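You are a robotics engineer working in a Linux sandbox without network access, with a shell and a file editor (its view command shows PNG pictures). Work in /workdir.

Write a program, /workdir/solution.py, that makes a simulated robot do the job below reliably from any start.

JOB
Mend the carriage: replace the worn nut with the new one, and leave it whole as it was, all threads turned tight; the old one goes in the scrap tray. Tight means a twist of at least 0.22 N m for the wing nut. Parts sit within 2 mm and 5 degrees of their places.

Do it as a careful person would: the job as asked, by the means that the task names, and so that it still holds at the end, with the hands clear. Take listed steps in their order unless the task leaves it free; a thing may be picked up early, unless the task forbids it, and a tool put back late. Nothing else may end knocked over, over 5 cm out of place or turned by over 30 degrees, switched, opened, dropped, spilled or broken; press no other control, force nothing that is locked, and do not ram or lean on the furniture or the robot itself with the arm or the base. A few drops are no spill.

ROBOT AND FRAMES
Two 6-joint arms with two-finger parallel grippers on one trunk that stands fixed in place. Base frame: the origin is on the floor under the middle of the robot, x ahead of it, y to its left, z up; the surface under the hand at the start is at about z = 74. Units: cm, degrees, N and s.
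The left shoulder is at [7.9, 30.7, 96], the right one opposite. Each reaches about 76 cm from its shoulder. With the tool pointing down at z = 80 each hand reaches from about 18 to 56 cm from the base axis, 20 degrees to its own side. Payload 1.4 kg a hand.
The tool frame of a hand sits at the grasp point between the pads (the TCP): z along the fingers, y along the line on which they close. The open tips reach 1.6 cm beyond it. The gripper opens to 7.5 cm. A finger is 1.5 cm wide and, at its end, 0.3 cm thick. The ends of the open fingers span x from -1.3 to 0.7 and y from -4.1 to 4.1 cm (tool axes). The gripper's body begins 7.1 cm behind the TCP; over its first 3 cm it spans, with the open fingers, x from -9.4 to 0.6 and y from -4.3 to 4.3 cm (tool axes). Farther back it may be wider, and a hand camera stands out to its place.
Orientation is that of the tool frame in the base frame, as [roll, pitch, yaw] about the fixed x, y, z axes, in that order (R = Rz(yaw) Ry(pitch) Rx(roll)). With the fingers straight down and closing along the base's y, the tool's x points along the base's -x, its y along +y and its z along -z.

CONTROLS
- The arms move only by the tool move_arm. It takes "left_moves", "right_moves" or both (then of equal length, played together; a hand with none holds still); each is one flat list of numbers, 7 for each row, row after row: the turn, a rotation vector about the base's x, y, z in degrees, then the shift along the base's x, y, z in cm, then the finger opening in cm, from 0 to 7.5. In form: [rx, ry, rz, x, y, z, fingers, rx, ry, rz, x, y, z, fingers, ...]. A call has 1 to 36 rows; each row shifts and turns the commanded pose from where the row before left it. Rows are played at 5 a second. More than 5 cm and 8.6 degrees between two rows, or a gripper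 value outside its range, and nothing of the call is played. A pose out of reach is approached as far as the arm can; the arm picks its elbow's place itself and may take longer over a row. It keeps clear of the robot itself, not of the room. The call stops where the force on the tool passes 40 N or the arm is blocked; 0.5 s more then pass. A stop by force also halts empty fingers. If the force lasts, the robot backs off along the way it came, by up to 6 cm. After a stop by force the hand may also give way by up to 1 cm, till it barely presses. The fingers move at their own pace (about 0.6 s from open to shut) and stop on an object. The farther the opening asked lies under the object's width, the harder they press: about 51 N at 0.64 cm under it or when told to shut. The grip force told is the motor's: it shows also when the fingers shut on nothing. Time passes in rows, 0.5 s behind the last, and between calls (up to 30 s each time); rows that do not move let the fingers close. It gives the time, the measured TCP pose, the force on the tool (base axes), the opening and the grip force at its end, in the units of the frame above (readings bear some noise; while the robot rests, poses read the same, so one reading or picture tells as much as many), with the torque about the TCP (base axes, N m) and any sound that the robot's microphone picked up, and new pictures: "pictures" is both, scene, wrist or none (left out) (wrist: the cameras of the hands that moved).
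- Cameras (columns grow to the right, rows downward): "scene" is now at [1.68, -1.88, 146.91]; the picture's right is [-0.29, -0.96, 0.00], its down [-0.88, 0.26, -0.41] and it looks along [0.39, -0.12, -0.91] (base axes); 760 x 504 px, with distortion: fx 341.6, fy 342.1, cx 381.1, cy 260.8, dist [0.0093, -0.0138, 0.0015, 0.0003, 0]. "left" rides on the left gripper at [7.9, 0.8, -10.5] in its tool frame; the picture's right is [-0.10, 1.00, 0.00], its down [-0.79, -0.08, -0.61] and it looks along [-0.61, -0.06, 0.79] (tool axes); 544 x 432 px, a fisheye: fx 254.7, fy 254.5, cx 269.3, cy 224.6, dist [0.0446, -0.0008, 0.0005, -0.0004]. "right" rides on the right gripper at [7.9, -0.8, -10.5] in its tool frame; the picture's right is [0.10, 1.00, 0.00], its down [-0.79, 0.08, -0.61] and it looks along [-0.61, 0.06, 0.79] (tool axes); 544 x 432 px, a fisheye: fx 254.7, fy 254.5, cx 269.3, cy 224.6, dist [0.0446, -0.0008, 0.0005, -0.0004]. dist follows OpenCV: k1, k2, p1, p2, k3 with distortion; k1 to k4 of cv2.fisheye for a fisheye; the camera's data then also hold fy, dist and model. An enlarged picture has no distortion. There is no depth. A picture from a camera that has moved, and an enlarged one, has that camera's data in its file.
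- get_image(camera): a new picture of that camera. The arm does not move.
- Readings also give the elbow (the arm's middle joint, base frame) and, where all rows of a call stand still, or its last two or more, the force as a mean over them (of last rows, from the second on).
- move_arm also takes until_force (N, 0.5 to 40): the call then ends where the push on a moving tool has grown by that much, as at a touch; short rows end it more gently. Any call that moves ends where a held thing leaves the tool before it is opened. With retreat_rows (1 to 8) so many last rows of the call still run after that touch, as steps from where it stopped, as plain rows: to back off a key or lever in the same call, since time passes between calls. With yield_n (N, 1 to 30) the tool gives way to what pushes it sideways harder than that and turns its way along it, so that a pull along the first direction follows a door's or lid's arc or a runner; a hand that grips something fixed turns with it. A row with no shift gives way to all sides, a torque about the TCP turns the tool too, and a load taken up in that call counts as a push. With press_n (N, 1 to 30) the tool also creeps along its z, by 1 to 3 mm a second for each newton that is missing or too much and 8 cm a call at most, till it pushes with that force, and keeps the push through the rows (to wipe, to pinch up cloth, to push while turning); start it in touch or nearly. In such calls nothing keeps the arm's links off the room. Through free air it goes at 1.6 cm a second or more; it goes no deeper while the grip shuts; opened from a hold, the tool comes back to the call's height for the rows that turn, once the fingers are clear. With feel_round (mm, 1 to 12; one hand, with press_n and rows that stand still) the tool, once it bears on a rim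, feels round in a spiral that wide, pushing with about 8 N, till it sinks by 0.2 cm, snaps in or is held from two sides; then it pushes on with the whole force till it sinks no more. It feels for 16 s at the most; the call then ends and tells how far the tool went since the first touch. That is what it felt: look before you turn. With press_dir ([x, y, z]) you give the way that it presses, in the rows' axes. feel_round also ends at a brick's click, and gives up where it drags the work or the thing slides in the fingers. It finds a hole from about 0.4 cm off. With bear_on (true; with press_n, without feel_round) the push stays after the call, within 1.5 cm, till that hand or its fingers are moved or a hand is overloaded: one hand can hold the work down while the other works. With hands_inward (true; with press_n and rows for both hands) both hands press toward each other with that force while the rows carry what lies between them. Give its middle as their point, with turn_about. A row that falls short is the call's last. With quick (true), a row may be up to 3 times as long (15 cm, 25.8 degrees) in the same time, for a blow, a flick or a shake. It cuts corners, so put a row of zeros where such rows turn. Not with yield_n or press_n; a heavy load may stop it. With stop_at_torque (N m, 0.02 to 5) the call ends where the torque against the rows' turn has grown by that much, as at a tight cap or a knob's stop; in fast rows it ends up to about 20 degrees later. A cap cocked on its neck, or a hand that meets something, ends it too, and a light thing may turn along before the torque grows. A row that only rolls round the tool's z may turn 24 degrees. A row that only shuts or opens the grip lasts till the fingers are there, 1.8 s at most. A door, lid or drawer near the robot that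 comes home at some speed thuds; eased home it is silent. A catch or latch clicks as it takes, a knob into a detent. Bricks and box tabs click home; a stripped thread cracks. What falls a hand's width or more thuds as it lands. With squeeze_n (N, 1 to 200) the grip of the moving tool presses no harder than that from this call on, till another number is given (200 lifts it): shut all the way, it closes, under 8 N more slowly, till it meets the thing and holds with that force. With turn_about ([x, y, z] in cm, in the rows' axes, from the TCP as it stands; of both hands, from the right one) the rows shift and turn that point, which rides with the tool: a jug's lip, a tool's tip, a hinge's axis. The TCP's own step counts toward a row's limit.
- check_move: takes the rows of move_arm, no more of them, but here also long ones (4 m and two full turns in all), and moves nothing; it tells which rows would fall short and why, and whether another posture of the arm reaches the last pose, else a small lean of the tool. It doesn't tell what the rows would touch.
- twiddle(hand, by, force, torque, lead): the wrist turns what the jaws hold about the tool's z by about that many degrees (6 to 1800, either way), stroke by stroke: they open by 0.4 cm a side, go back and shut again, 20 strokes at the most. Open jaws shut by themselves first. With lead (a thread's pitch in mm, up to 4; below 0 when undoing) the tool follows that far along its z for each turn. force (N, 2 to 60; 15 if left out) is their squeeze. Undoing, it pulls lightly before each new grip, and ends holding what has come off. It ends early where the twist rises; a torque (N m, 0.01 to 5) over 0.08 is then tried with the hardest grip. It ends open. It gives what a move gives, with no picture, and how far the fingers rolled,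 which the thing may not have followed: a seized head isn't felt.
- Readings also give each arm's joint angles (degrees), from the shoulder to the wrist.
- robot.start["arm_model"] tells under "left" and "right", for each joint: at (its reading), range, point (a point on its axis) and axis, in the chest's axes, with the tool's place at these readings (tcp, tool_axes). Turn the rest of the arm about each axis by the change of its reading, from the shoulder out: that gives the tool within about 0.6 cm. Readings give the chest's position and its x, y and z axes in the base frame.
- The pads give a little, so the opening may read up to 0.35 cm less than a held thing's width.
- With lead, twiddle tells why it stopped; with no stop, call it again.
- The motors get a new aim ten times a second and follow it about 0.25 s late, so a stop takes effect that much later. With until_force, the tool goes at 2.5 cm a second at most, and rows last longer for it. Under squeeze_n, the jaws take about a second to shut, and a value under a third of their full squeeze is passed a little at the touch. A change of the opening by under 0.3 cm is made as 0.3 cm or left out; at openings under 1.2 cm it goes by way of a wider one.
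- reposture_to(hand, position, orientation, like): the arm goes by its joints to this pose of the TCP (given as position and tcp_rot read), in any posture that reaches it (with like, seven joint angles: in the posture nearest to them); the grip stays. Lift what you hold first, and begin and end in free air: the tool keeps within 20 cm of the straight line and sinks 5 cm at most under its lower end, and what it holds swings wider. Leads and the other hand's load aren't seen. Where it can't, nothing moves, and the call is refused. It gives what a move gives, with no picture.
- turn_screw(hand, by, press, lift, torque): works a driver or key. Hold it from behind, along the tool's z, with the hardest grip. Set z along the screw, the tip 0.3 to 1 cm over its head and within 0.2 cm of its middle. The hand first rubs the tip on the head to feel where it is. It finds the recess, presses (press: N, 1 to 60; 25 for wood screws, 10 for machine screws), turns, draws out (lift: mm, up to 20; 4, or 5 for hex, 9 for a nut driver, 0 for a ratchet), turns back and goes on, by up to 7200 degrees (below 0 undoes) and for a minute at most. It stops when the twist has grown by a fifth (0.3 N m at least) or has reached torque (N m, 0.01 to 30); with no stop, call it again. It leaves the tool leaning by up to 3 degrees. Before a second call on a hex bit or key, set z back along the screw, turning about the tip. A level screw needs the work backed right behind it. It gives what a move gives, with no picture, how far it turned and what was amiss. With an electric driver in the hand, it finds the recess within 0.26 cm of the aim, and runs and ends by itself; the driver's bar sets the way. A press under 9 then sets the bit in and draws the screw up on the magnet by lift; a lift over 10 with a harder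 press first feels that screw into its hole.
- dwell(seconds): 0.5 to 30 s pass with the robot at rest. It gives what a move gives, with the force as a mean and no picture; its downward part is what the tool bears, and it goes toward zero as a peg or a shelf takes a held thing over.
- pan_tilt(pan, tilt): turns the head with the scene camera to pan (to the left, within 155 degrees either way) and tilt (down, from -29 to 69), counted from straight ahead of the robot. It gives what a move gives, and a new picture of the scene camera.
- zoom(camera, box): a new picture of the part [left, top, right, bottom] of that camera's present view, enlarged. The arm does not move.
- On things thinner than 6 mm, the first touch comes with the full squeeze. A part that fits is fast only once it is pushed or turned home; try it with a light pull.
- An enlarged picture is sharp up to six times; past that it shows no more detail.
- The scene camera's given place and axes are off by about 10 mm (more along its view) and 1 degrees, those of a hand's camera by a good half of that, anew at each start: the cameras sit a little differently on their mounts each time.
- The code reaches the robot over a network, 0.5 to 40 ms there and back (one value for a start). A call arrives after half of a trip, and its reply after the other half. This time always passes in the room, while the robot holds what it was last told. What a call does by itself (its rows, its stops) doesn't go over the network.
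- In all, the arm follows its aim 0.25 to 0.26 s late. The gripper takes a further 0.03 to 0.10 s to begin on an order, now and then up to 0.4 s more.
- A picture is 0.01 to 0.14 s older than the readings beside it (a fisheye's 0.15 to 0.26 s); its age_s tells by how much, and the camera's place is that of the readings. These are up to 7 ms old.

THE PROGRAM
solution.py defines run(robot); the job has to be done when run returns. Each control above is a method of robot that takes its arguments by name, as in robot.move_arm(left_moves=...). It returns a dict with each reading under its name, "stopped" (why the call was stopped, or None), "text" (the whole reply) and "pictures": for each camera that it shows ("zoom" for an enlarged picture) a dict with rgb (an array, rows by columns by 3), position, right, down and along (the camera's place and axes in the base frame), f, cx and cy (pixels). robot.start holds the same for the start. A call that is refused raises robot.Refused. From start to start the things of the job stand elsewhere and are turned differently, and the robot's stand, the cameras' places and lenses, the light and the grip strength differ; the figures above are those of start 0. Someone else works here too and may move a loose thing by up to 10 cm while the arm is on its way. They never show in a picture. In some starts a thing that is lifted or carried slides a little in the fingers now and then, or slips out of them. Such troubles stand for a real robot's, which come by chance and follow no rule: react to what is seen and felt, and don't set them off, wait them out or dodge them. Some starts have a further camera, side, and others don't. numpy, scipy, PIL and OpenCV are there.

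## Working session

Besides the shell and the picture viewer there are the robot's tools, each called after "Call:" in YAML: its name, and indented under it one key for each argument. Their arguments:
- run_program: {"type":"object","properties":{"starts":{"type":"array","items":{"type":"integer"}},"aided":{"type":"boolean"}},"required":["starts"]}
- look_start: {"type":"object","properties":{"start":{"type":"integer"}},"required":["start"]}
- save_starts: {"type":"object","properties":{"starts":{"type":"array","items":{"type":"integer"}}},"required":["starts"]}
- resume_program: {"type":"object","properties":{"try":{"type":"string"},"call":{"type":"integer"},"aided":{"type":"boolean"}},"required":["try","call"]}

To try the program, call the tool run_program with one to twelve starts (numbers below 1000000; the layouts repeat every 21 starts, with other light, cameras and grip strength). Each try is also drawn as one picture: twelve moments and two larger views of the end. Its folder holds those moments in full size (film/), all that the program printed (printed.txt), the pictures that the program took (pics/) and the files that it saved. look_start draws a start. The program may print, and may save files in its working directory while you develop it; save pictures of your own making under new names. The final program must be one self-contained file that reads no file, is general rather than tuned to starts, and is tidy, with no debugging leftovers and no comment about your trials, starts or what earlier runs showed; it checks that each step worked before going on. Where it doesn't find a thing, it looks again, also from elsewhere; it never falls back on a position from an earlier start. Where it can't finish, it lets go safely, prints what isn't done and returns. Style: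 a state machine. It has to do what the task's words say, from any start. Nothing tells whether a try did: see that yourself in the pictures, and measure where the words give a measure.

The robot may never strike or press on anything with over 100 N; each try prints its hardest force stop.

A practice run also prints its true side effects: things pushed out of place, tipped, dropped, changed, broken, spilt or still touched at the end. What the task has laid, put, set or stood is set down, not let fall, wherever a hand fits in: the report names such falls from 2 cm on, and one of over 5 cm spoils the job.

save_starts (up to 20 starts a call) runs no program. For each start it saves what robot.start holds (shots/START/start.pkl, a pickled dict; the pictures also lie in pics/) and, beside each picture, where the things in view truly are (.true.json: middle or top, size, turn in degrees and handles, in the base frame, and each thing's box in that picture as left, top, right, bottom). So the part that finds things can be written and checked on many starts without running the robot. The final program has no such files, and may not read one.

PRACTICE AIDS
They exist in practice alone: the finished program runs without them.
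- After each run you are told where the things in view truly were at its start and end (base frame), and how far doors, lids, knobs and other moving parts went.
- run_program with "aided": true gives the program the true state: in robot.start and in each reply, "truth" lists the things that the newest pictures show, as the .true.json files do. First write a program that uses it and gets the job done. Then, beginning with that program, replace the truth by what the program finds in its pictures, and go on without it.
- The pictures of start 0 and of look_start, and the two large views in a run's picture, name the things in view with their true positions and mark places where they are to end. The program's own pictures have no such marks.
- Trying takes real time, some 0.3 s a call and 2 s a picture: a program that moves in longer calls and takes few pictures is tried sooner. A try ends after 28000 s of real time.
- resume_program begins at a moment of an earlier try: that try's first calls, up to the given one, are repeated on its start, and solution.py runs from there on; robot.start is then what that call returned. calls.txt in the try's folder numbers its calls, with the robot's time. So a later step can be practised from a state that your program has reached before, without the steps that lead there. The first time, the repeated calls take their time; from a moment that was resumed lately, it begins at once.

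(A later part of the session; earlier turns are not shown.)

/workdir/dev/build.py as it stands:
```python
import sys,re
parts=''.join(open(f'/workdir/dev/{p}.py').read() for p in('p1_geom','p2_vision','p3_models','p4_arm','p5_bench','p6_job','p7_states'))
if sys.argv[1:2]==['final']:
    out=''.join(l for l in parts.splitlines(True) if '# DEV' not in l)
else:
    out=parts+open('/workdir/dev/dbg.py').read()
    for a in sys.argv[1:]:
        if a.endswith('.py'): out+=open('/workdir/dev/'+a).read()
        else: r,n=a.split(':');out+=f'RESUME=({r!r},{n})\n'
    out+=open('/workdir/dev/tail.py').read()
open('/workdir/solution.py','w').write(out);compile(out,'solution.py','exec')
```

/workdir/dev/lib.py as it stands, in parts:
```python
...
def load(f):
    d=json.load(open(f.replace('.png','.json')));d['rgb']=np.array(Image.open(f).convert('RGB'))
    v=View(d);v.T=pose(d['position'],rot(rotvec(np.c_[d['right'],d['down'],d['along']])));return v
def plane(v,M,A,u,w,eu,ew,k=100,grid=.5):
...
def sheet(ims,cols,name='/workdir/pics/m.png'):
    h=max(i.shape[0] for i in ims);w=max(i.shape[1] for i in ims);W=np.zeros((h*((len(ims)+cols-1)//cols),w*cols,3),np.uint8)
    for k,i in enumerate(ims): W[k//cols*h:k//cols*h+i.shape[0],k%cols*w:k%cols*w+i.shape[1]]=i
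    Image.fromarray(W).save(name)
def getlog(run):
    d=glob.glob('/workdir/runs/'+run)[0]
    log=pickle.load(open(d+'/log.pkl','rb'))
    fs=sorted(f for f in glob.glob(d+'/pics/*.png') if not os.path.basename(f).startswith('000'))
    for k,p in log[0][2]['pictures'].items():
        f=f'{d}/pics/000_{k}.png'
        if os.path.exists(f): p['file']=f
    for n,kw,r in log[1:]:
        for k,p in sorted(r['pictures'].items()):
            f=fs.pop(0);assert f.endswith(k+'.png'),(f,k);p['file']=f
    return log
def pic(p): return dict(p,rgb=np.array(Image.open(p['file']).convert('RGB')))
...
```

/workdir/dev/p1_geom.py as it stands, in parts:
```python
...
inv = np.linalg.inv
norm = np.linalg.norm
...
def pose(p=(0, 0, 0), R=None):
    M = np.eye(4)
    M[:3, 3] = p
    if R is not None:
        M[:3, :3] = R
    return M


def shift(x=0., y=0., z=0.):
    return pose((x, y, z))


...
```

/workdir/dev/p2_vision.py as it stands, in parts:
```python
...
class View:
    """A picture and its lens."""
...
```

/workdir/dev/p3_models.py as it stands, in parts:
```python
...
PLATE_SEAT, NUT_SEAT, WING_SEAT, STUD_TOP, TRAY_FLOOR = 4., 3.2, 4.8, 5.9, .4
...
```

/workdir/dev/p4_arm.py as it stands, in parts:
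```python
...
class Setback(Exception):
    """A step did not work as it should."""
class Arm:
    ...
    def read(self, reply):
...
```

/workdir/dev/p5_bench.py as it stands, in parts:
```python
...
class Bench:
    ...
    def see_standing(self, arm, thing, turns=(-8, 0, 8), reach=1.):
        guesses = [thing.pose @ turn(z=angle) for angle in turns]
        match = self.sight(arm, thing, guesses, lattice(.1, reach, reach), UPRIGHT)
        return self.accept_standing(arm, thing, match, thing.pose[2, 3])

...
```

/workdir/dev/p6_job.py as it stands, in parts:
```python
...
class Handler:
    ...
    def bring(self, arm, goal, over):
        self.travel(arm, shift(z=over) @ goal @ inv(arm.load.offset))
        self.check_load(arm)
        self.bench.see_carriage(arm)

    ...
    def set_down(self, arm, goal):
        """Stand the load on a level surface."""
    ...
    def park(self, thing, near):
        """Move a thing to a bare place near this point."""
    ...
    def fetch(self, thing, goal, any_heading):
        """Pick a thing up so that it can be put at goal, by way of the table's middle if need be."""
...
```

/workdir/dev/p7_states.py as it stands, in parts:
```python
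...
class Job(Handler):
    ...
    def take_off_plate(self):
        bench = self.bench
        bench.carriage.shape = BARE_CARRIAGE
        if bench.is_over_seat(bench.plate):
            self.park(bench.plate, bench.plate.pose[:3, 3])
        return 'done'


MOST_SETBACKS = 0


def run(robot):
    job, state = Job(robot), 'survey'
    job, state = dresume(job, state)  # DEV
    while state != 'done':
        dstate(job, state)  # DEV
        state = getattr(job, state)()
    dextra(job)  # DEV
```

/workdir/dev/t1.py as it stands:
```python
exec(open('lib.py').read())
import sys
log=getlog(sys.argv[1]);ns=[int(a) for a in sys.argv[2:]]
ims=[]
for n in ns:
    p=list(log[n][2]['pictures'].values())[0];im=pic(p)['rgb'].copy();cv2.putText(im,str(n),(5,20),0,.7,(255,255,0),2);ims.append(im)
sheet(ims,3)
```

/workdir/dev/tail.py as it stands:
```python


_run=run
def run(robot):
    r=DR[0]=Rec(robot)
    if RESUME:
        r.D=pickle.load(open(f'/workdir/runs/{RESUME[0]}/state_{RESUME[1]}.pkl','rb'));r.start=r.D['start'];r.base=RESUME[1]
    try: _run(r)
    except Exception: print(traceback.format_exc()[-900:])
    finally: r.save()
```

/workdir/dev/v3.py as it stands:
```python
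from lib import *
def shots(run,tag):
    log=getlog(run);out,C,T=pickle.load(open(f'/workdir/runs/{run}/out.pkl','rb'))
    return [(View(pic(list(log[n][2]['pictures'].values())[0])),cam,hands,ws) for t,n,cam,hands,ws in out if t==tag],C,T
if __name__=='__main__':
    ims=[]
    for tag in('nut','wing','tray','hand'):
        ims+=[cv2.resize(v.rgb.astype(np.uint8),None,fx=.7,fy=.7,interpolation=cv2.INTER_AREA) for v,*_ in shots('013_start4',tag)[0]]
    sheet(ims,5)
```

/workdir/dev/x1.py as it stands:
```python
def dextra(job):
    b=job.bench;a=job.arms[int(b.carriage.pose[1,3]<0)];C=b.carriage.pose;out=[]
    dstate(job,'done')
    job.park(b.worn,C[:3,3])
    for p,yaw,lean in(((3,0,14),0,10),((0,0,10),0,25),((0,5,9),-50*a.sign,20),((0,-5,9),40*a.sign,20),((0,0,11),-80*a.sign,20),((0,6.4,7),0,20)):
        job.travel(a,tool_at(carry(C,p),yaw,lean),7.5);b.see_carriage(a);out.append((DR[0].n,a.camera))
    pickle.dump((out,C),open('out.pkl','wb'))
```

View /workdir/pics/m.png

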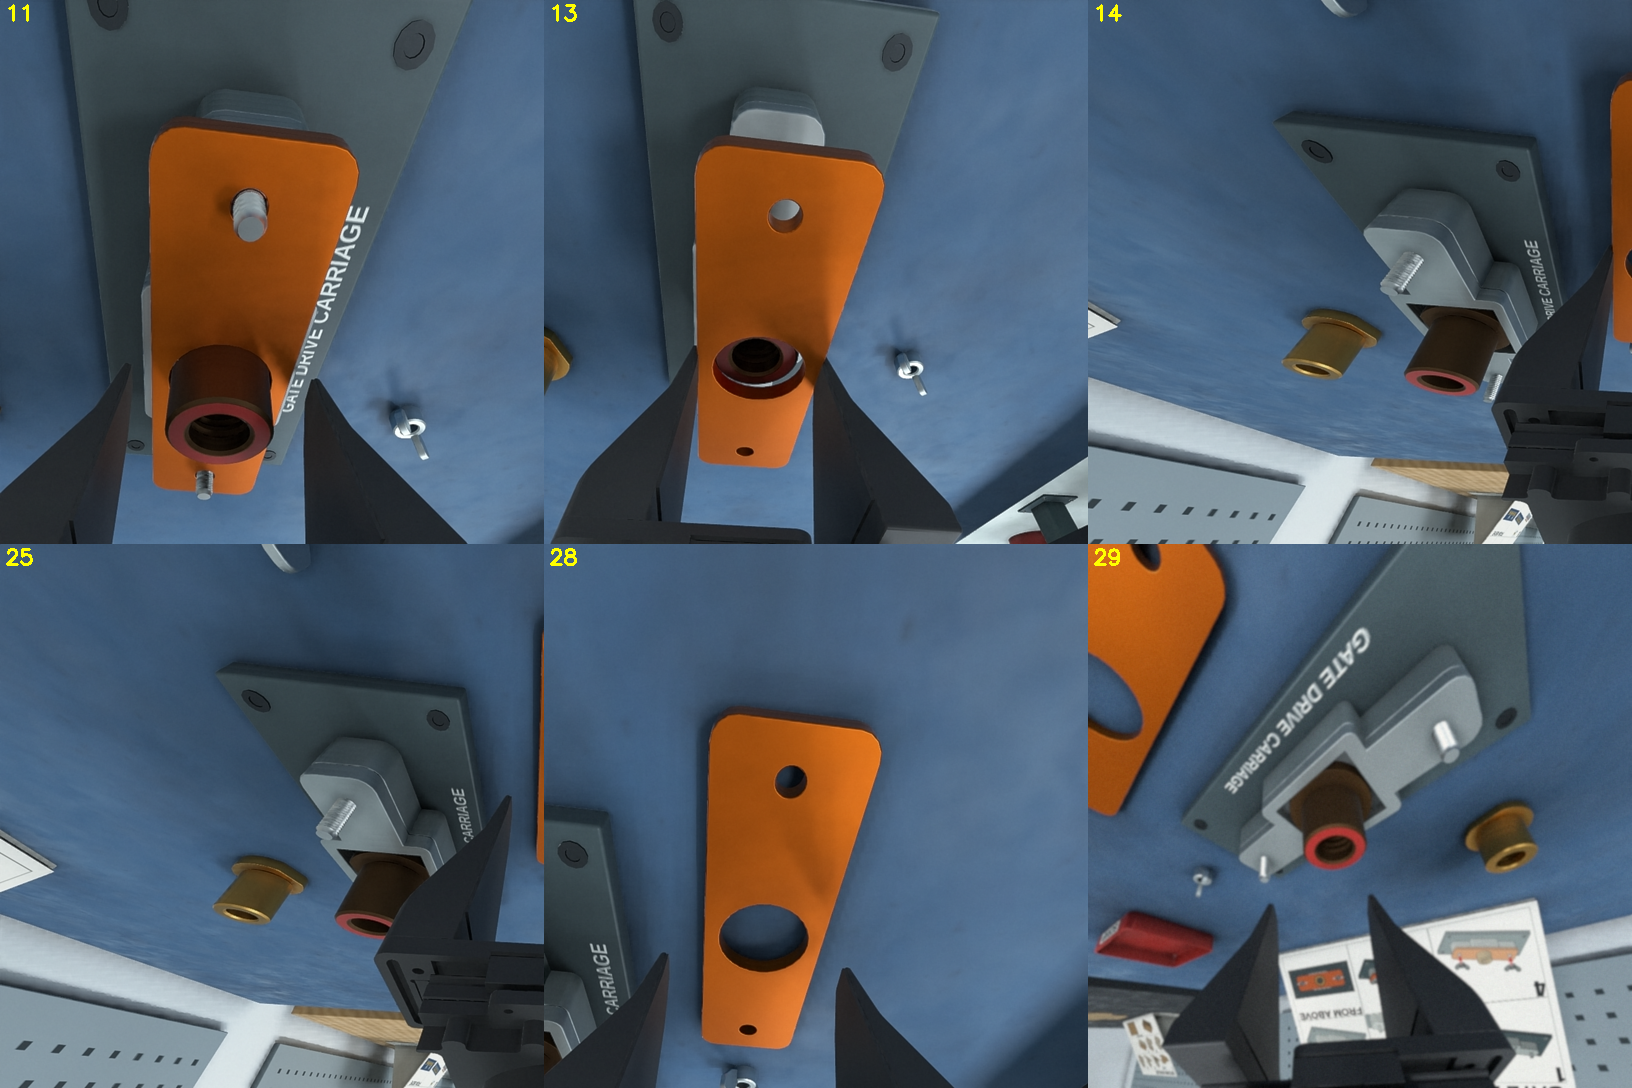

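```bash
cd /workdir/dev && ls ../runs/018_start0/pics | head -8; python3 - <<'E'
s=open('p7_states.py').read()
s=s.replace("""            self.park(bench.plate, bench.plate.pose[:3, 3])
        return 'done'
""","""            self.park(bench.plate, bench.plate.pose[:3, 3])
        return 'scrap_worn_nut'

    def scrap_worn_nut(self):
        bench = self.bench
        plan = self.fetch(bench.worn, bench.tray.pose @ shift(z=TRAY_FLOOR), True)
        before = bench.tray.pose
        self.bring(plan.arm, plan.goal, 4)
        if not bench.see_standing(plan.arm, bench.tray):
            bench.tray.lost = True
            raise Setback('the scrap tray is not where it was')
        self.set_down(plan.arm, bench.tray.pose @ inv(before) @ plan.goal)
        return 'done'
""")
open('p7_states.py','w').write(s)
s=open('x1.py').read()
s=s.replace("    job.park(b.worn,C[:3,3])\n","")
open('x1.py','w').write(s)
s=open('lib.py').read()
s=s.replace("    for n,kw,r in log[1:]:\n        for k,p in sorted","    need=sum(len(r['pictures']) for n,kw,r in log[1:]);fs=fs[len(fs)-need:]\n    for n,kw,r in log[1:]:\n        for k,p in sorted")
open('lib.py','w').write(s)
E
python3 build.py x1.py 017_start0:234
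```

```text
273_zoom.json
273_zoom.png
275_zoom.json
275_zoom.png
276_zoom.json
276_zoom.png
278_zoom.json
278_zoom.png
```

Call:
resume_program:
  try: "017_start0"
  call: 234
  aided: true

```text
start 0: the program ran to its end; ended at 388 s after 11 calls; force stops 0; side effects: carriage nut worn is still touched; picture: runs/019_start0/film.png
truly, at the start (base frame, cm): new nut middle [62.6, -0.2, 76.0], turned -75.0 degrees; keeper plate middle [48.5, -8.0, 78.4], turned -90.0 degrees; wing nut middle [48.5, -1.6, 79.9], turned -90.0 degrees; wing nut middle [48.5, -14.4, 79.9], turned -90.0 degrees; worn nut middle [48.5, -8.0, 79.2], turned -90.0 degrees; scrap tray top [51.0, -44.0, 74.4], turned -93.0 degrees; scrap tray middle [51.0, -44.0, 75.4], turned -93.0 degrees
truly, at the end (base frame, cm): new nut middle [62.6, -0.2, 76.0], turned -75.0 degrees; keeper plate middle [48.4, -8.0, 78.4], turned -90.0 degrees; wing nut middle [37.4, -1.9, 75.1], turned -45.0 degrees; wing nut middle [48.2, -24.2, 75.1], turned -75.0 degrees; worn nut middle [48.4, -8.1, 79.2], turned -90.0 degrees; scrap tray middle [51.0, -44.0, 75.4], turned -93.0 degrees; leaflet middle [85.5, -20.9, 87.3], turned -106.0 degrees
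STATE take_off_plate call 234 t 376.6 cpu 0
  [3] r keeper plate 131 0.98 [-0.02  0.06  3.95] h0.0 t0.3  [([48.5, -8.0, 78.4], -90.0, 0)]
  [6] r keeper plate 119 0.96 [-0.04  0.05  3.95] h0.0 t0.4  [([48.5, -8.0, 78.4], -90.0, 0)]
   # 11 stopped in row 9 (right hand): the held thing left the tool; the commanded pose is now the measured one

    ~~~~~~~~~^^^^^^^^^^^^^^^^^^^^^^^^^^^^^^^^^^^^^^
  File "solution.py", line 1143, in park
    self.pick(thing, plan)
    ~~~~~~~~~^^^^^^^^^^^^^
  File "solution.py", line 1070, in pick
    return self.lift_clear(arm)
           ~~~~~~~~~~~~~~~^^^^^
  File "solution.py", line 1081, in lift_clear
    arm.nudge(*[(0, 0, 0, 0, 0, .4)] * max(1, int(rise / .4 + 1)), np.zeros(6))
    ~~~~~~~~~^^^^^^^^^^^^^^^^^^^^^^^^^^^^^^^^^^^^^^^^^^^^^^^^^^^^^^^^^^^^^^^^^^
  File "solution.py", line 624, in nudge
    self.send([np.r_[change, self.opening] for change in changes])
    ~~~~~~~~~^^^^^^^^^^^^^^^^^^^^^^^^^^^^^^^^^^^^^^^^^^^^^^^^^^^^^
  File "solution.py", line 597, in send
    raise Setback(f"the {self.side} arm was stopped: {reply['stopped']}")
<run_path>.Setback: the right arm was stopped: stopped in row 9 (right hand): the held thing left the tool; the commanded pose is now the measured one
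```

```bash
cd /workdir/dev && cat > t3.py <<'E'
import pickle,sys,numpy as np
np.set_printoptions(precision=2,suppress=True,linewidth=200)
log=pickle.load(open(f'/workdir/runs/{sys.argv[1]}/log.pkl','rb'))
a,b=(int(sys.argv[2]),int(sys.argv[3])) if len(sys.argv)>2 else (1,len(log))
for i,(n,kw,r) in list(enumerate(log))[a:b]:
    s='right' if 'right_moves' in kw else 'left'
    if n=='move_arm':
        M=np.reshape(kw[s+'_moves'],(-1,7))
        print(i,r['time_s'],s[0],len(M),M[:,:6].sum(0),M[-1,6],'->',r[s+'_position'],r[s+'_tcp_rot'],'w',r[s+'_grip_width'],r[s+'_gripper_force'],'F',r[s+'_wrist_force'],'T',r[s+'_torque'][2],r['stopped'] or '',[l for l in r['text'].split('\n') if 'ound' in l or 'eard' in l])
    else: print(i,n)
E
python3 t3.py 018_start0 1 14;python3 t3.py 019_start0; python3 -c "
import pickle
log=pickle.load(open('/workdir/runs/019_start0/log.pkl','rb'));print(log[-1][2]['text'][:1500])"
```

```text
1 379.9 r 12 [-6.83  2.96 45.21 11.37 -6.3   4.92] 6.6 -> [48.18, -7.65, 84.54] [-177.6, 12.0, -93.1] w 6.61 0.1 F [0.6, 0.5, -0.1] T -0.01  []
2 zoom
3 zoom
4 381.9 r 6 [-0.11 -0.03 -0.17  0.05 -0.1  -4.06] 6.6 -> [48.31, -7.81, 80.36] [-177.7, 11.9, -93.1] w 6.61 0.0 F [3.1, 2.3, 0.2] T -0.04  []
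5 zoom
6 zoom
7 382.8 r 1 [-0.06  0.13 -0.04  0.05 -0.1  -0.26] 6.6 -> [48.32, -7.8, 80.19] [-177.7, 11.9, -93.1] w 6.61 0.1 F [0.0, 0.2, 0.7] T -0.01  []
8 383.5 r 1 [-0.06  0.13 -0.04  0.04 -0.11 -0.09] 6.6 -> [48.37, -7.93, 80.17] [-177.7, 11.9, -93.1] w 6.61 0.2 F [5.0, 3.3, -1.0] T -0.08  []
9 385.0 r 1 [0. 0. 0. 0. 0. 0.] 0.0 -> [48.28, -7.95, 80.05] [-177.9, 11.9, -93.2] w 4.87 50.9 F [-1.1, -0.7, 0.8] T 0.02  []
10 387.9 r 12 [0.  0.  0.  0.  0.  4.4] 0.0 -> [48.18, -8.08, 83.26] [-178.6, 11.5, -93.3] w 4.87 50.7 F [0.4, 0.5, -1.8] T -0.01  []
11 zoom
12 391.4 r 14 [  0.17  -0.67   0.04 -10.91  -5.93  -6.1 ] 0.0 -> [37.2, -14.09, 78.08] [-177.8, 11.7, -93.0] w 4.87 50.8 F [0.1, -0.2, -0.7] T 0.02  []
13 zoom
1 379.9 r 12 [-6.83  2.96 45.21 11.37 -6.3   4.92] 6.6 -> [48.2, -7.53, 84.56] [-177.6, 12.2, -92.7] w 6.61 0.0 F [5.6, 1.7, 0.6] T 0.02  []
2 zoom
3 zoom
4 381.9 r 6 [-0.03 -0.02  0.06 -0.03  0.1  -4.07] 6.6 -> [48.23, -7.67, 80.43] [-177.8, 12.0, -92.9] w 6.61 0.0 F [-1.1, -0.4, 0.1] T -0.02  []
5 zoom
6 zoom
7 382.8 r 1 [-0.18  0.12 -0.14  0.04 -0.16 -0.36] 6.6 -> [48.31, -7.7, 80.14] [-177.7, 12.1, -92.8] w 6.61 0.1 F [-0.4, -1.1, 0.6] T 0.01  []
8 383.6 r 1 [-0.24  0.18 -0.18 -0.01 -0.13 -0.07] 6.6 -> [48.19, -7.81, 79.95] [-178.1, 11.9, -93.2] w 6.61 0.0 F [0.1, 0.0, 0.3] T 0.02  []
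9 384.3 r 1 [-0.13 -0.06  0.01  0.07 -0.06  0.12] 6.6 -> [48.21, -7.91, 79.99] [-178.2, 11.5, -93.1] w 6.61 0.0 F [-1.5, -0.6, -0.4] T 0.0  []
10 385.8 r 1 [0. 0. 0. 0. 0. 0.] 0.0 -> [48.26, -7.92, 80.0] [-178.0, 11.6, -93.1] w 4.87 50.8 F [-0.2, 0.2, 0.3] T 0.0  []
11 388.3 r 12 [0.  0.  0.  0.  0.  4.4] 0.0 -> [48.2, -8.04, 82.69] [-178.2, 11.1, -93.0] w 3.53 50.9 F [0.1, -0.4, 0.9] T 0.03 stopped in row 9 (right hand): the held thing left the tool; the commanded pose is now the measured one []
time_s: 388.3
left_position: [30.83, 37.75, 96.1]
left_tcp_rot: [179.2, -4.9, -180.0]
left_wrist_force: [0.1, 0.1, 0.4]
left_torque: [0.0, 0.01, -0.03]
left_grip_width: 5.04
left_gripper_force: 0.0
left_joint angles: [-13.8, 11.0, 0.0, 97.9, 75.7, 91.9, -13.7]
left_elbow: [12.81, 31.71, 121.89]
right_position: [48.2, -8.04, 82.69]
right_tcp_rot: [-178.2, 11.1, -93.0]
right_wrist_force: [0.1, -0.4, 0.9]
right_torque: [0.04, 0.09, 0.03]
right_grip_width: 3.53
right_gripper_force: 50.9
right_joint angles: [29.0, 49.9, 0.0, 67.2, 55.4, 81.6, -57.3]
right_elbow: [25.41, -19.19, 113.0]
right joints allow a turn about the tool's z of: [180.0, -60.0]
chest position: [-0.02, 0.02, 95.99]
chest axes: [[1.0, 0.0, 0.0], [0.0, 1.0, 0.0], [0.0, 0.0, 1.0]]
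head pan, tilt: [-16.6, 66.0]
stopped in row 9 (right hand): the held thing left the tool; the commanded pose is now the measured one
```

View /workdir/runs/019_start0/film.png

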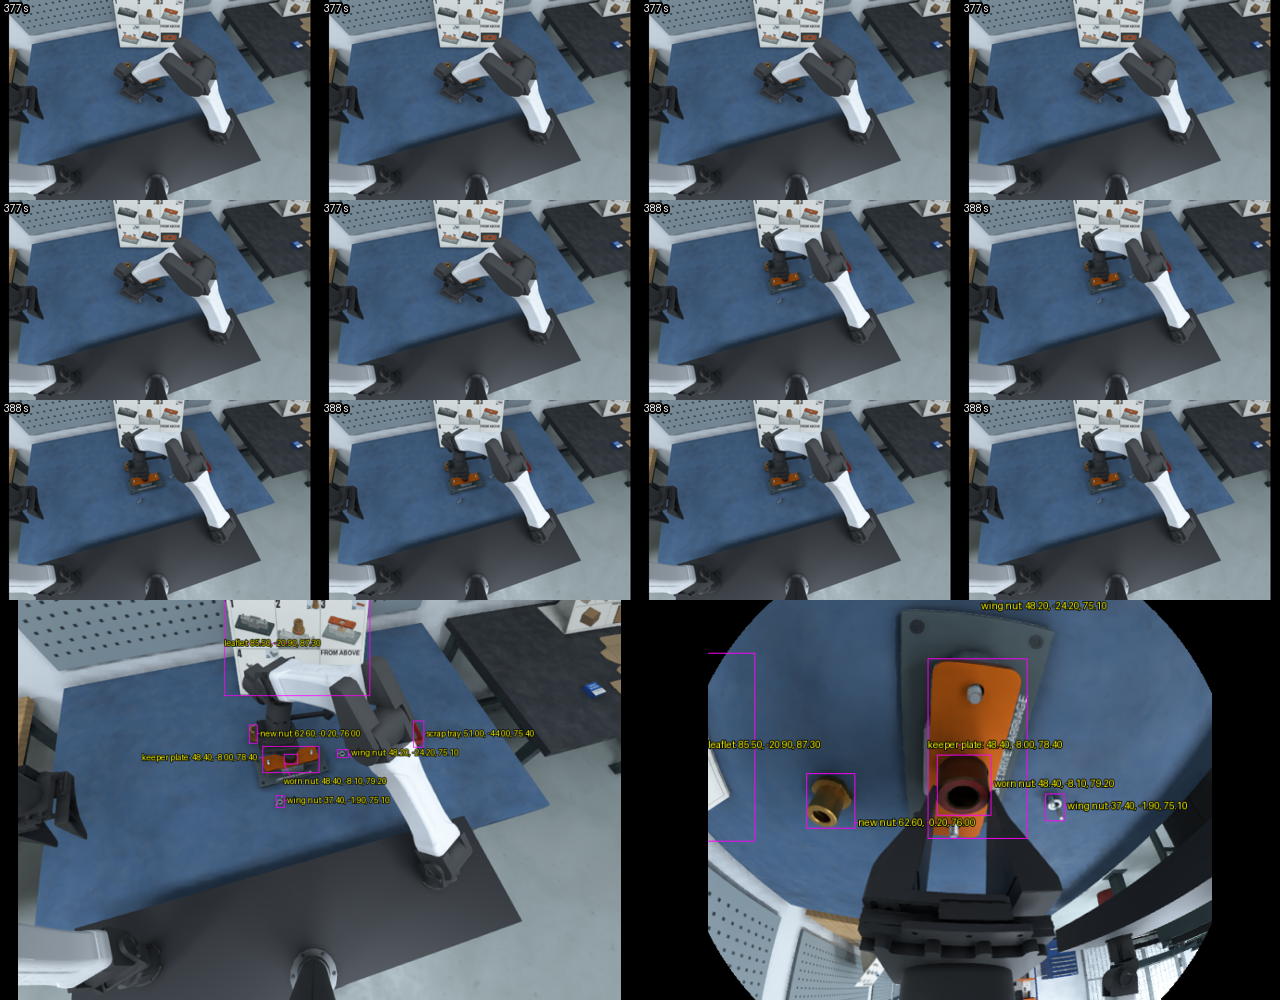

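```bash
cd /workdir/dev
python3 build.py x1.py 017_start0:234
```

```text
(no output)
```

Call:
resume_program:
  try: "017_start0"
  call: 234
  aided: true

```text
start 0: the program ran to its end; ended at 447 s after 61 calls; force stops 0; side effects: none; picture: runs/020_start0/film.png
truly, at the start (base frame, cm): new nut middle [62.6, -0.2, 76.0], turned -75.0 degrees; keeper plate middle [48.5, -8.0, 78.4], turned -90.0 degrees; wing nut middle [48.5, -1.6, 79.9], turned -90.0 degrees; wing nut middle [48.5, -14.4, 79.9], turned -90.0 degrees; worn nut middle [48.5, -8.0, 79.2], turned -90.0 degrees; scrap tray top [51.0, -44.0, 74.4], turned -93.0 degrees; scrap tray middle [51.0, -44.0, 75.4], turned -93.0 degrees
truly, at the end (base frame, cm): new nut middle [62.6, -0.2, 76.0], turned -75.0 degrees; keeper plate middle [37.5, -13.9, 74.4], turned -90.0 degrees; wing nut middle [37.4, -1.9, 75.1], turned -45.0 degrees; wing nut middle [48.2, -24.2, 75.1], turned -75.0 degrees; worn nut middle [50.9, -44.3, 76.4], turned -134.0 degrees; leaflet middle [85.5, -20.9, 87.3], turned -106.0 degrees; scrap tray middle [51.0, -44.0, 75.4], turned -93.0 degrees
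STATE take_off_plate call 234 t 376.6 cpu 0
  [3] r keeper plate 131 0.98 [-0.01  0.05  3.96] h0.0 t0.4  [([48.5, -8.0, 78.4], -90.0, 0)]
  [6] r keeper plate 120 0.96 [-0.04  0.05  3.95] h0.0 t0.4  [([48.5, -8.0, 78.4], -90.0, 0)]
  [10] r keeper plate 81 0.98 [-0.37 -0.14  7.34] h-0.2 t1.3 held, slid [-0.24  0.33 -0.23 -0.04  0.01  0.02] [([48.2, -8.2, 81.7], -90.0, 1)]
  [12] r carriage 37 1.00 off [ 0.15  0.58  0.37 -0.14  0.1  -0.05]
  [13] r keeper plate 82 0.98 [-10.96  -5.92   1.97] h-0.2 t0.1 held, slid [-0.02  0.06  0.02 -0.    0.    0.  ] [([37.5, -13.9, 76.3], -90.0, 0)]
  [24] r carriage 38 1.00 off [ 0.05  0.37 -0.05  0.01 -0.15  0.03]
  [25] r keeper plate 135 0.99 [-10.99  -5.89   0.05] h0.2 t0.4  [([37.5, -13.9, 74.4], -90.0, 0)]
STATE scrap_worn_nut call 259 t 399.8 cpu 1
PLAN worn nut (np.float64(2.45), 'right', 12, 30, '[ 49.5  -42.65  74.4 ] h-45.9 t0.0')
  [28] r worn nut 45 0.75 [-0.07  0.03  3.23] h-5.0 t0.2  [([48.5, -8.0, 79.2], -90.0, 0)]
  [31] r worn nut 56 0.88 [-0.05 -0.02  3.22] h-0.1 t0.0  [([48.5, -8.0, 79.2], -90.0, 0)]
  [38] r worn nut 42 0.93 [-0.04 -0.05  3.57] h-0.2 t0.5 held, slid [ 0.45  0.06 -0.13  0.02 -0.02  0.01] [([48.5, -8.1, 79.4], -90.0, 0)]
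  [40] r scrap tray 87 0.89 [  2.79 -36.36   0.07] h-3.2 t0.8  [([51.0, -44.0, 75.4], -93.0, 0)]
  [41] r worn nut 41 0.91 [  2.   -36.22   4.34] h-44.9 t1.0 held, slid [-0.04 -0.01 -0.02 -0.01 -0.01  0.02] [([50.4, -44.0, 80.2], -135.0, 1)]
  [49] r worn nut 56 0.90 [  2.62 -36.36   0.5 ] h-36.2 t0.2  [([50.9, -44.3, 76.4], -134.0, 0)]
STATE done call 283 t 424.8 cpu 2
  [51] r carriage 150 1.00 off [ 0.26 -0.17 -0.14  0.25  0.08  0.12]
  [53] r carriage 85 1.00 off [-0.19  0.43  0.08 -0.28 -0.07 -0.21]
  [57] r carriage 115 1.00 off [ 0.02  0.09 -0.28  0.12 -0.23 -0.03]
```

```bash
cd /workdir/dev && python3 t1.py 020_start0 51 53 55 57 59 61
```

```text
(no output)
```

View /workdir/pics/m.png

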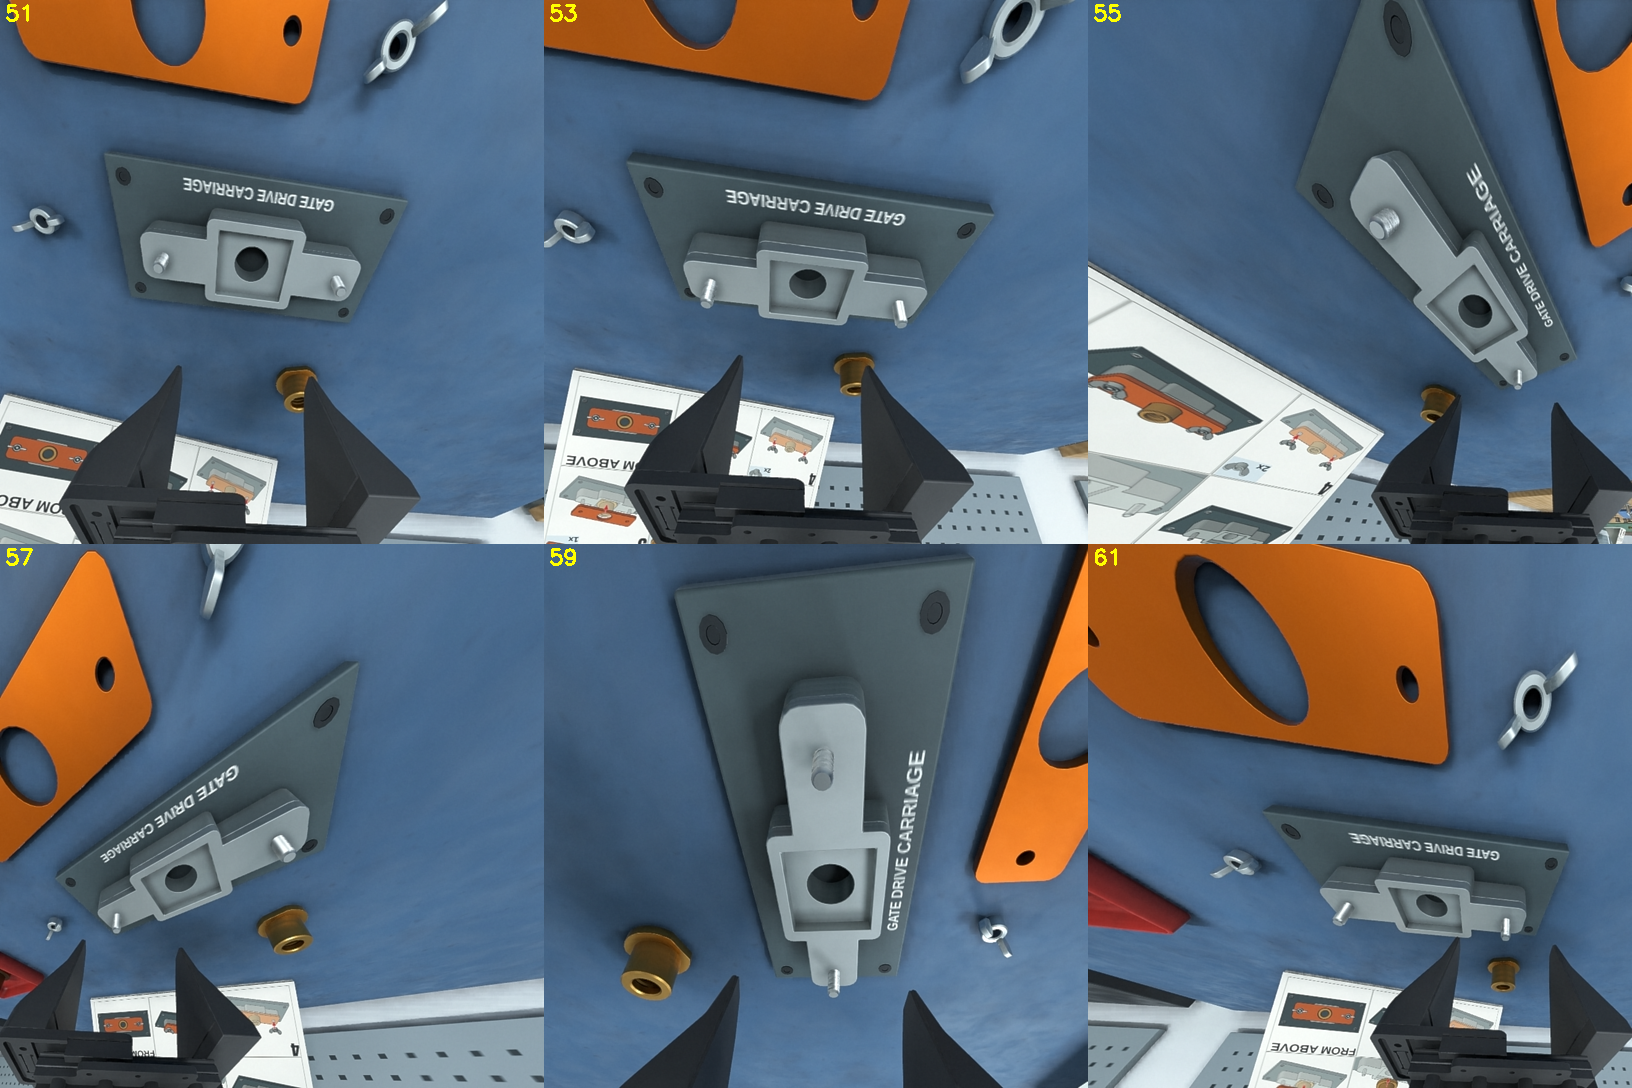

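```bash
cd /workdir/dev && cat > m1.py <<'E'
exec(open('lib.py').read())
log=getlog('020_start0');out,C=pickle.load(open('../runs/020_start0/out.pkl','rb'))
S={s['n']:s for s in pickle.load(open('../runs/020_start0/sights.pkl','rb'))}
ims=[]
for n,cam in out:
    if n in(51,55,59):
        v=View(pic(log[n][2]['pictures']['zoom']));M=S[n]['M']
        ims.append(plane(v,M,(0,0,4),(0,1,0),(-1,0,0),(-9,9),(-3.5,3.5),k=80,grid=.5))
sheet(ims,1)
E
python3 m1.py
```

```text
(no output)
```

View /workdir/pics/m.png

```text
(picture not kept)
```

```bash
cd /workdir/dev && cat v7.py
```

```text
from v3 import *
from scipy.spatial import cKDTree
P0=dict(bx=4.99,by=10.48,bz=1.2,sx=3.9,sy=9.4,sr=.5,sz=1.25,pe=0.,pd=0.,pr=.85,r1=1.66,r2=1.17,rz=7.2,
 w1z=.42,w2r=1.27,w3r=1.8,w4r=1.9,w5r=1.7,w6z=2.2,w7r=1.13,w8r=.68,wt=.2,wc=.03,hr=.85,hz=1.01,hr2=.76,hb=.04,
 fr=2.49,ff=2.2,fz=.8,br=1.8,bz1=3.85,br2=1.65,bore=1.,borez=3.85)
names=list(P0);p0=np.array([P0[k] for k in names])
class O: pass
def build(p):
    o=O();o.__dict__.update(zip(names,p))
    BASE=rounded(5,10.5,0,.4);BASE[:,:2]*=(o.bx/5,o.by/10.5)
    SC=np.vstack([circle(o.sr,(x,y),12) for x in(-o.sx,o.sx) for y in(-o.sy,o.sy)])
    PL=rounded(2.5,8,.85);cor=(np.abs(PL[:,2:]).min(1)>.01)
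    PL[cor,:2]+=(o.pr-.85)*(PL[cor,2:]-np.sign(PL[cor,2:]));PL[:,:2]-=o.pe*PL[:,2:]
    nut=[prism(circle(1.7),4,7.2,.1)];wings=[prism(circle(2,(0,y)),4.8,7) for y in STUDS];sl=[prism(PLATE,4,4.8,.1)]
    def car(eye):
        base=np.r_[rim(BASE[~facing(BASE,eye)],o.bz,NOT_BLUE),rim(SC,o.sz,DARK)]
        return np.r_[unhidden(base,eye,BODY+nut+wings+sl),unhidden(rim(PL,4.8-o.pd,WARM),eye,nut+wings),rim(circle(o.r1),o.rz,RED),rim(circle(o.r2),o.rz,-RED)]
    prof=np.array([(.68,.4),(.82,o.w1z),(o.w2r,.6),(o.w3r,1.15),(o.w4r,1.8),(o.w5r,2.12),(1.55,o.w6z),(o.w7r,o.w6z),(o.w8r,1.17)])
    c=prof.mean(0);ins=prof-o.wc*(prof-c)/norm(prof-c,axis=1)[:,None]
    W=[np.array([(x*t,s*r,z) for pr,t in((prof,o.wt-o.wc),(ins,o.wt)) for r,z in pr for x in(-1,1)]) for s in(-1,1)]
    HUB=lathe((o.hr-o.hb,0),(o.hr,o.hb),(o.hr,o.hz),(o.hr2,1.1))
    def wing(eye,step=.12): return np.vstack([silhouette(part,eye,ANY,step) for part in W+[HUB]])
    FL=circle(o.fr,count=60);FL[FLATS]=[(o.ff*np.sign(x),y,np.sign(x),0) for x,y in FL[FLATS,:2]]
    BAR=lathe((o.br,.8),(o.br,o.bz1),(o.br2,4))
    def nutm(eye,step=.25):
        barrel,top,bore=silhouette(BAR,eye,ANY,step),circle(o.br,count=40),circle(o.bore)
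        return np.r_[barrel[barrel[:,2]>1.2],rim(FL,o.fz,BRIGHT_RED),rim(top[facing(top,eye)],o.bz1,BRIGHT_RED),rim(bore[~facing(bore,eye)],o.borez,-BRIGHT_RED)]
    return car,wing,nutm,[hull(q,-.02) for q in W+[HUB]],[hull(BAR,-.03),prism(FL,0,o.fz,-.03)]
st=[]
for ri,run in enumerate(('013_start4','013_start9')):
    log=getlog(run);out,C,T=pickle.load(open(f'/workdir/runs/{run}/out.pkl','rb'))
    a=Arm(Fake(log),'left')
    for t,n,cam,hands,ws in out:
        if t not in('nut','wing'): continue
        V=lambda n:View(pic(list(log[n][2]['pictures'].values())[0]))
        N=shift(*T['new nut']['centre'][:2],74)@turn(z=T['new nut']['yaw']+90) if t=='nut' else C@shift(0,6.4,4.8)
        st.append(dict(ri=ri,t=t,v=(V(n-1),V(n)),cam=cam,C=C,N=N,bl=placed(hand_solids(ws[0],.3),inv(cam)@hands[0])))
x=np.r_[p0,np.zeros(6),np.zeros(6*len(st))];n0=len(p0)
def poses(s,i,x):
    cam=s['cam']@twist(x[n0+6+6*i:][:6]);N=s['N']
    if s['t']=='nut': d=x[n0+3*s['ri']:][:3];N=N@twist([0,0,d[0],d[1],d[2],0])
    return inv(cam)@s['C'],inv(cam)@N
def res(s,i,x,B):
    out=[]
    for k,(v,M,(found,n,pts)) in enumerate(zip(s['v'],poses(s,i,x),s['obs'])):
        eye=inv(M)[:3,3]
        e=B[0](eye) if k==0 else B[1](eye,.02) if s['t']=='wing' else B[2](eye,.04)
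        j=cKDTree(e[:,:3]).query(pts)[1];uv,t,nn=normals(v,M,e[j])
        out.append(((found-uv)*nn).sum(1))
    return np.concatenate(out)
for it,reach in enumerate((6,4,3,3,2,2)):
    B=build(x[:n0]);rows=[];R=[]
    for i,s in enumerate(st):
        s['obs']=[]
        for k,(v,M) in enumerate(zip(s['v'],poses(s,i,x))):
            mod=B[0] if k==0 else (lambda e:unhidden(B[1](e,.08),e,B[3])) if s['t']=='wing' else (lambda e:unhidden(B[2](e,.15),e,B[4]))
            e=visible(v,M,mod,s['bl']);f,n,c=search(v,M,e,reach);s['obs'].append((f[c],n[c],e[c,:3]))
    Bs=[build(x[:n0]+.004*d) for d in np.eye(n0)]
    H=np.diag(np.r_[np.full(n0,1/.1**2),np.full(6,.1),np.tile([1,1,1,4,4,4],len(st))]);g=-H@(x-np.r_[p0,np.zeros(len(x)-n0)]);allr=[]
    for i,s in enumerate(st):
        r=res(s,i,x,B);J=np.zeros((len(r),len(x)))
        for j in range(n0):
            if j<13 or (j<27)==(s['t']=='wing'): J[:,j]=np.clip((res(s,i,x,Bs[j])-r)/.004,-150,150)
        for j in list(range(n0+3*s['ri'],n0+3*s['ri']+3))+list(range(n0+6+6*i,n0+12+6*i)):
            y=x.copy();y[j]+=.003;J[:,j]=np.clip((res(s,i,y,B)-r)/.003,-150,150)
        w=1/(1+(r/(reach*.35))**2)**2;H=H+J.T@(J*w[:,None]);g=g-J.T@(w*r);allr.append(r)
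    x=x+np.linalg.solve(H,g);print(it,np.median(np.abs(np.concatenate(allr))))
sd=np.sqrt(np.diag(inv(H)))
print('  '.join(f'{k}={v:.3f}({e:.3f})' for k,v,e in zip(names,x,sd)));print(x[n0:n0+6]);print(x[n0+6:].reshape(-1,6))
```

```bash
cd /workdir/dev && cat > m1.py <<'E'
exec(open('lib.py').read())
log=getlog('020_start0');out,C=pickle.load(open('../runs/020_start0/out.pkl','rb'))
S={s['n']:s for s in pickle.load(open('../runs/020_start0/sights.pkl','rb'))}
V=lambda n:View(pic(log[n][2]['pictures']['zoom']))
ims=[]
for n,y in((55,-6.4),(59,-6.4),(57,6.4),(53,6.4)):
    v=V(n);M=S[n]['M'];eye=inv(M)[:3,3];d=eye[:2]-(0,y);d/=norm(d)
    ims.append(plane(v,M,(0,y,6),(1,0,0),(0,1,0),(-1,1),(-1,1),k=180,grid=.2));print(n,eye)
v=V(25);M=S[25]['M']
a=plane(v,M,(0,0,.8),(0,1,0),(-1,0,0),(-9,9),(-3,3),k=80,grid=.5)
b=plane(V(3),S[3]['M'],(0,0,.8),(0,1,0),(-1,0,0),(-9,9),(-3,3),k=80,grid=.5)
sheet([np.hstack(ims),a,b],1)
E
python3 m1.py
```

```text
55 [-6.86 -5.26 17.72]
59 [ -0.68 -12.43  19.49]
57 [-10.58   2.1   17.61]
53 [-12.64  -1.51  17.34]
```

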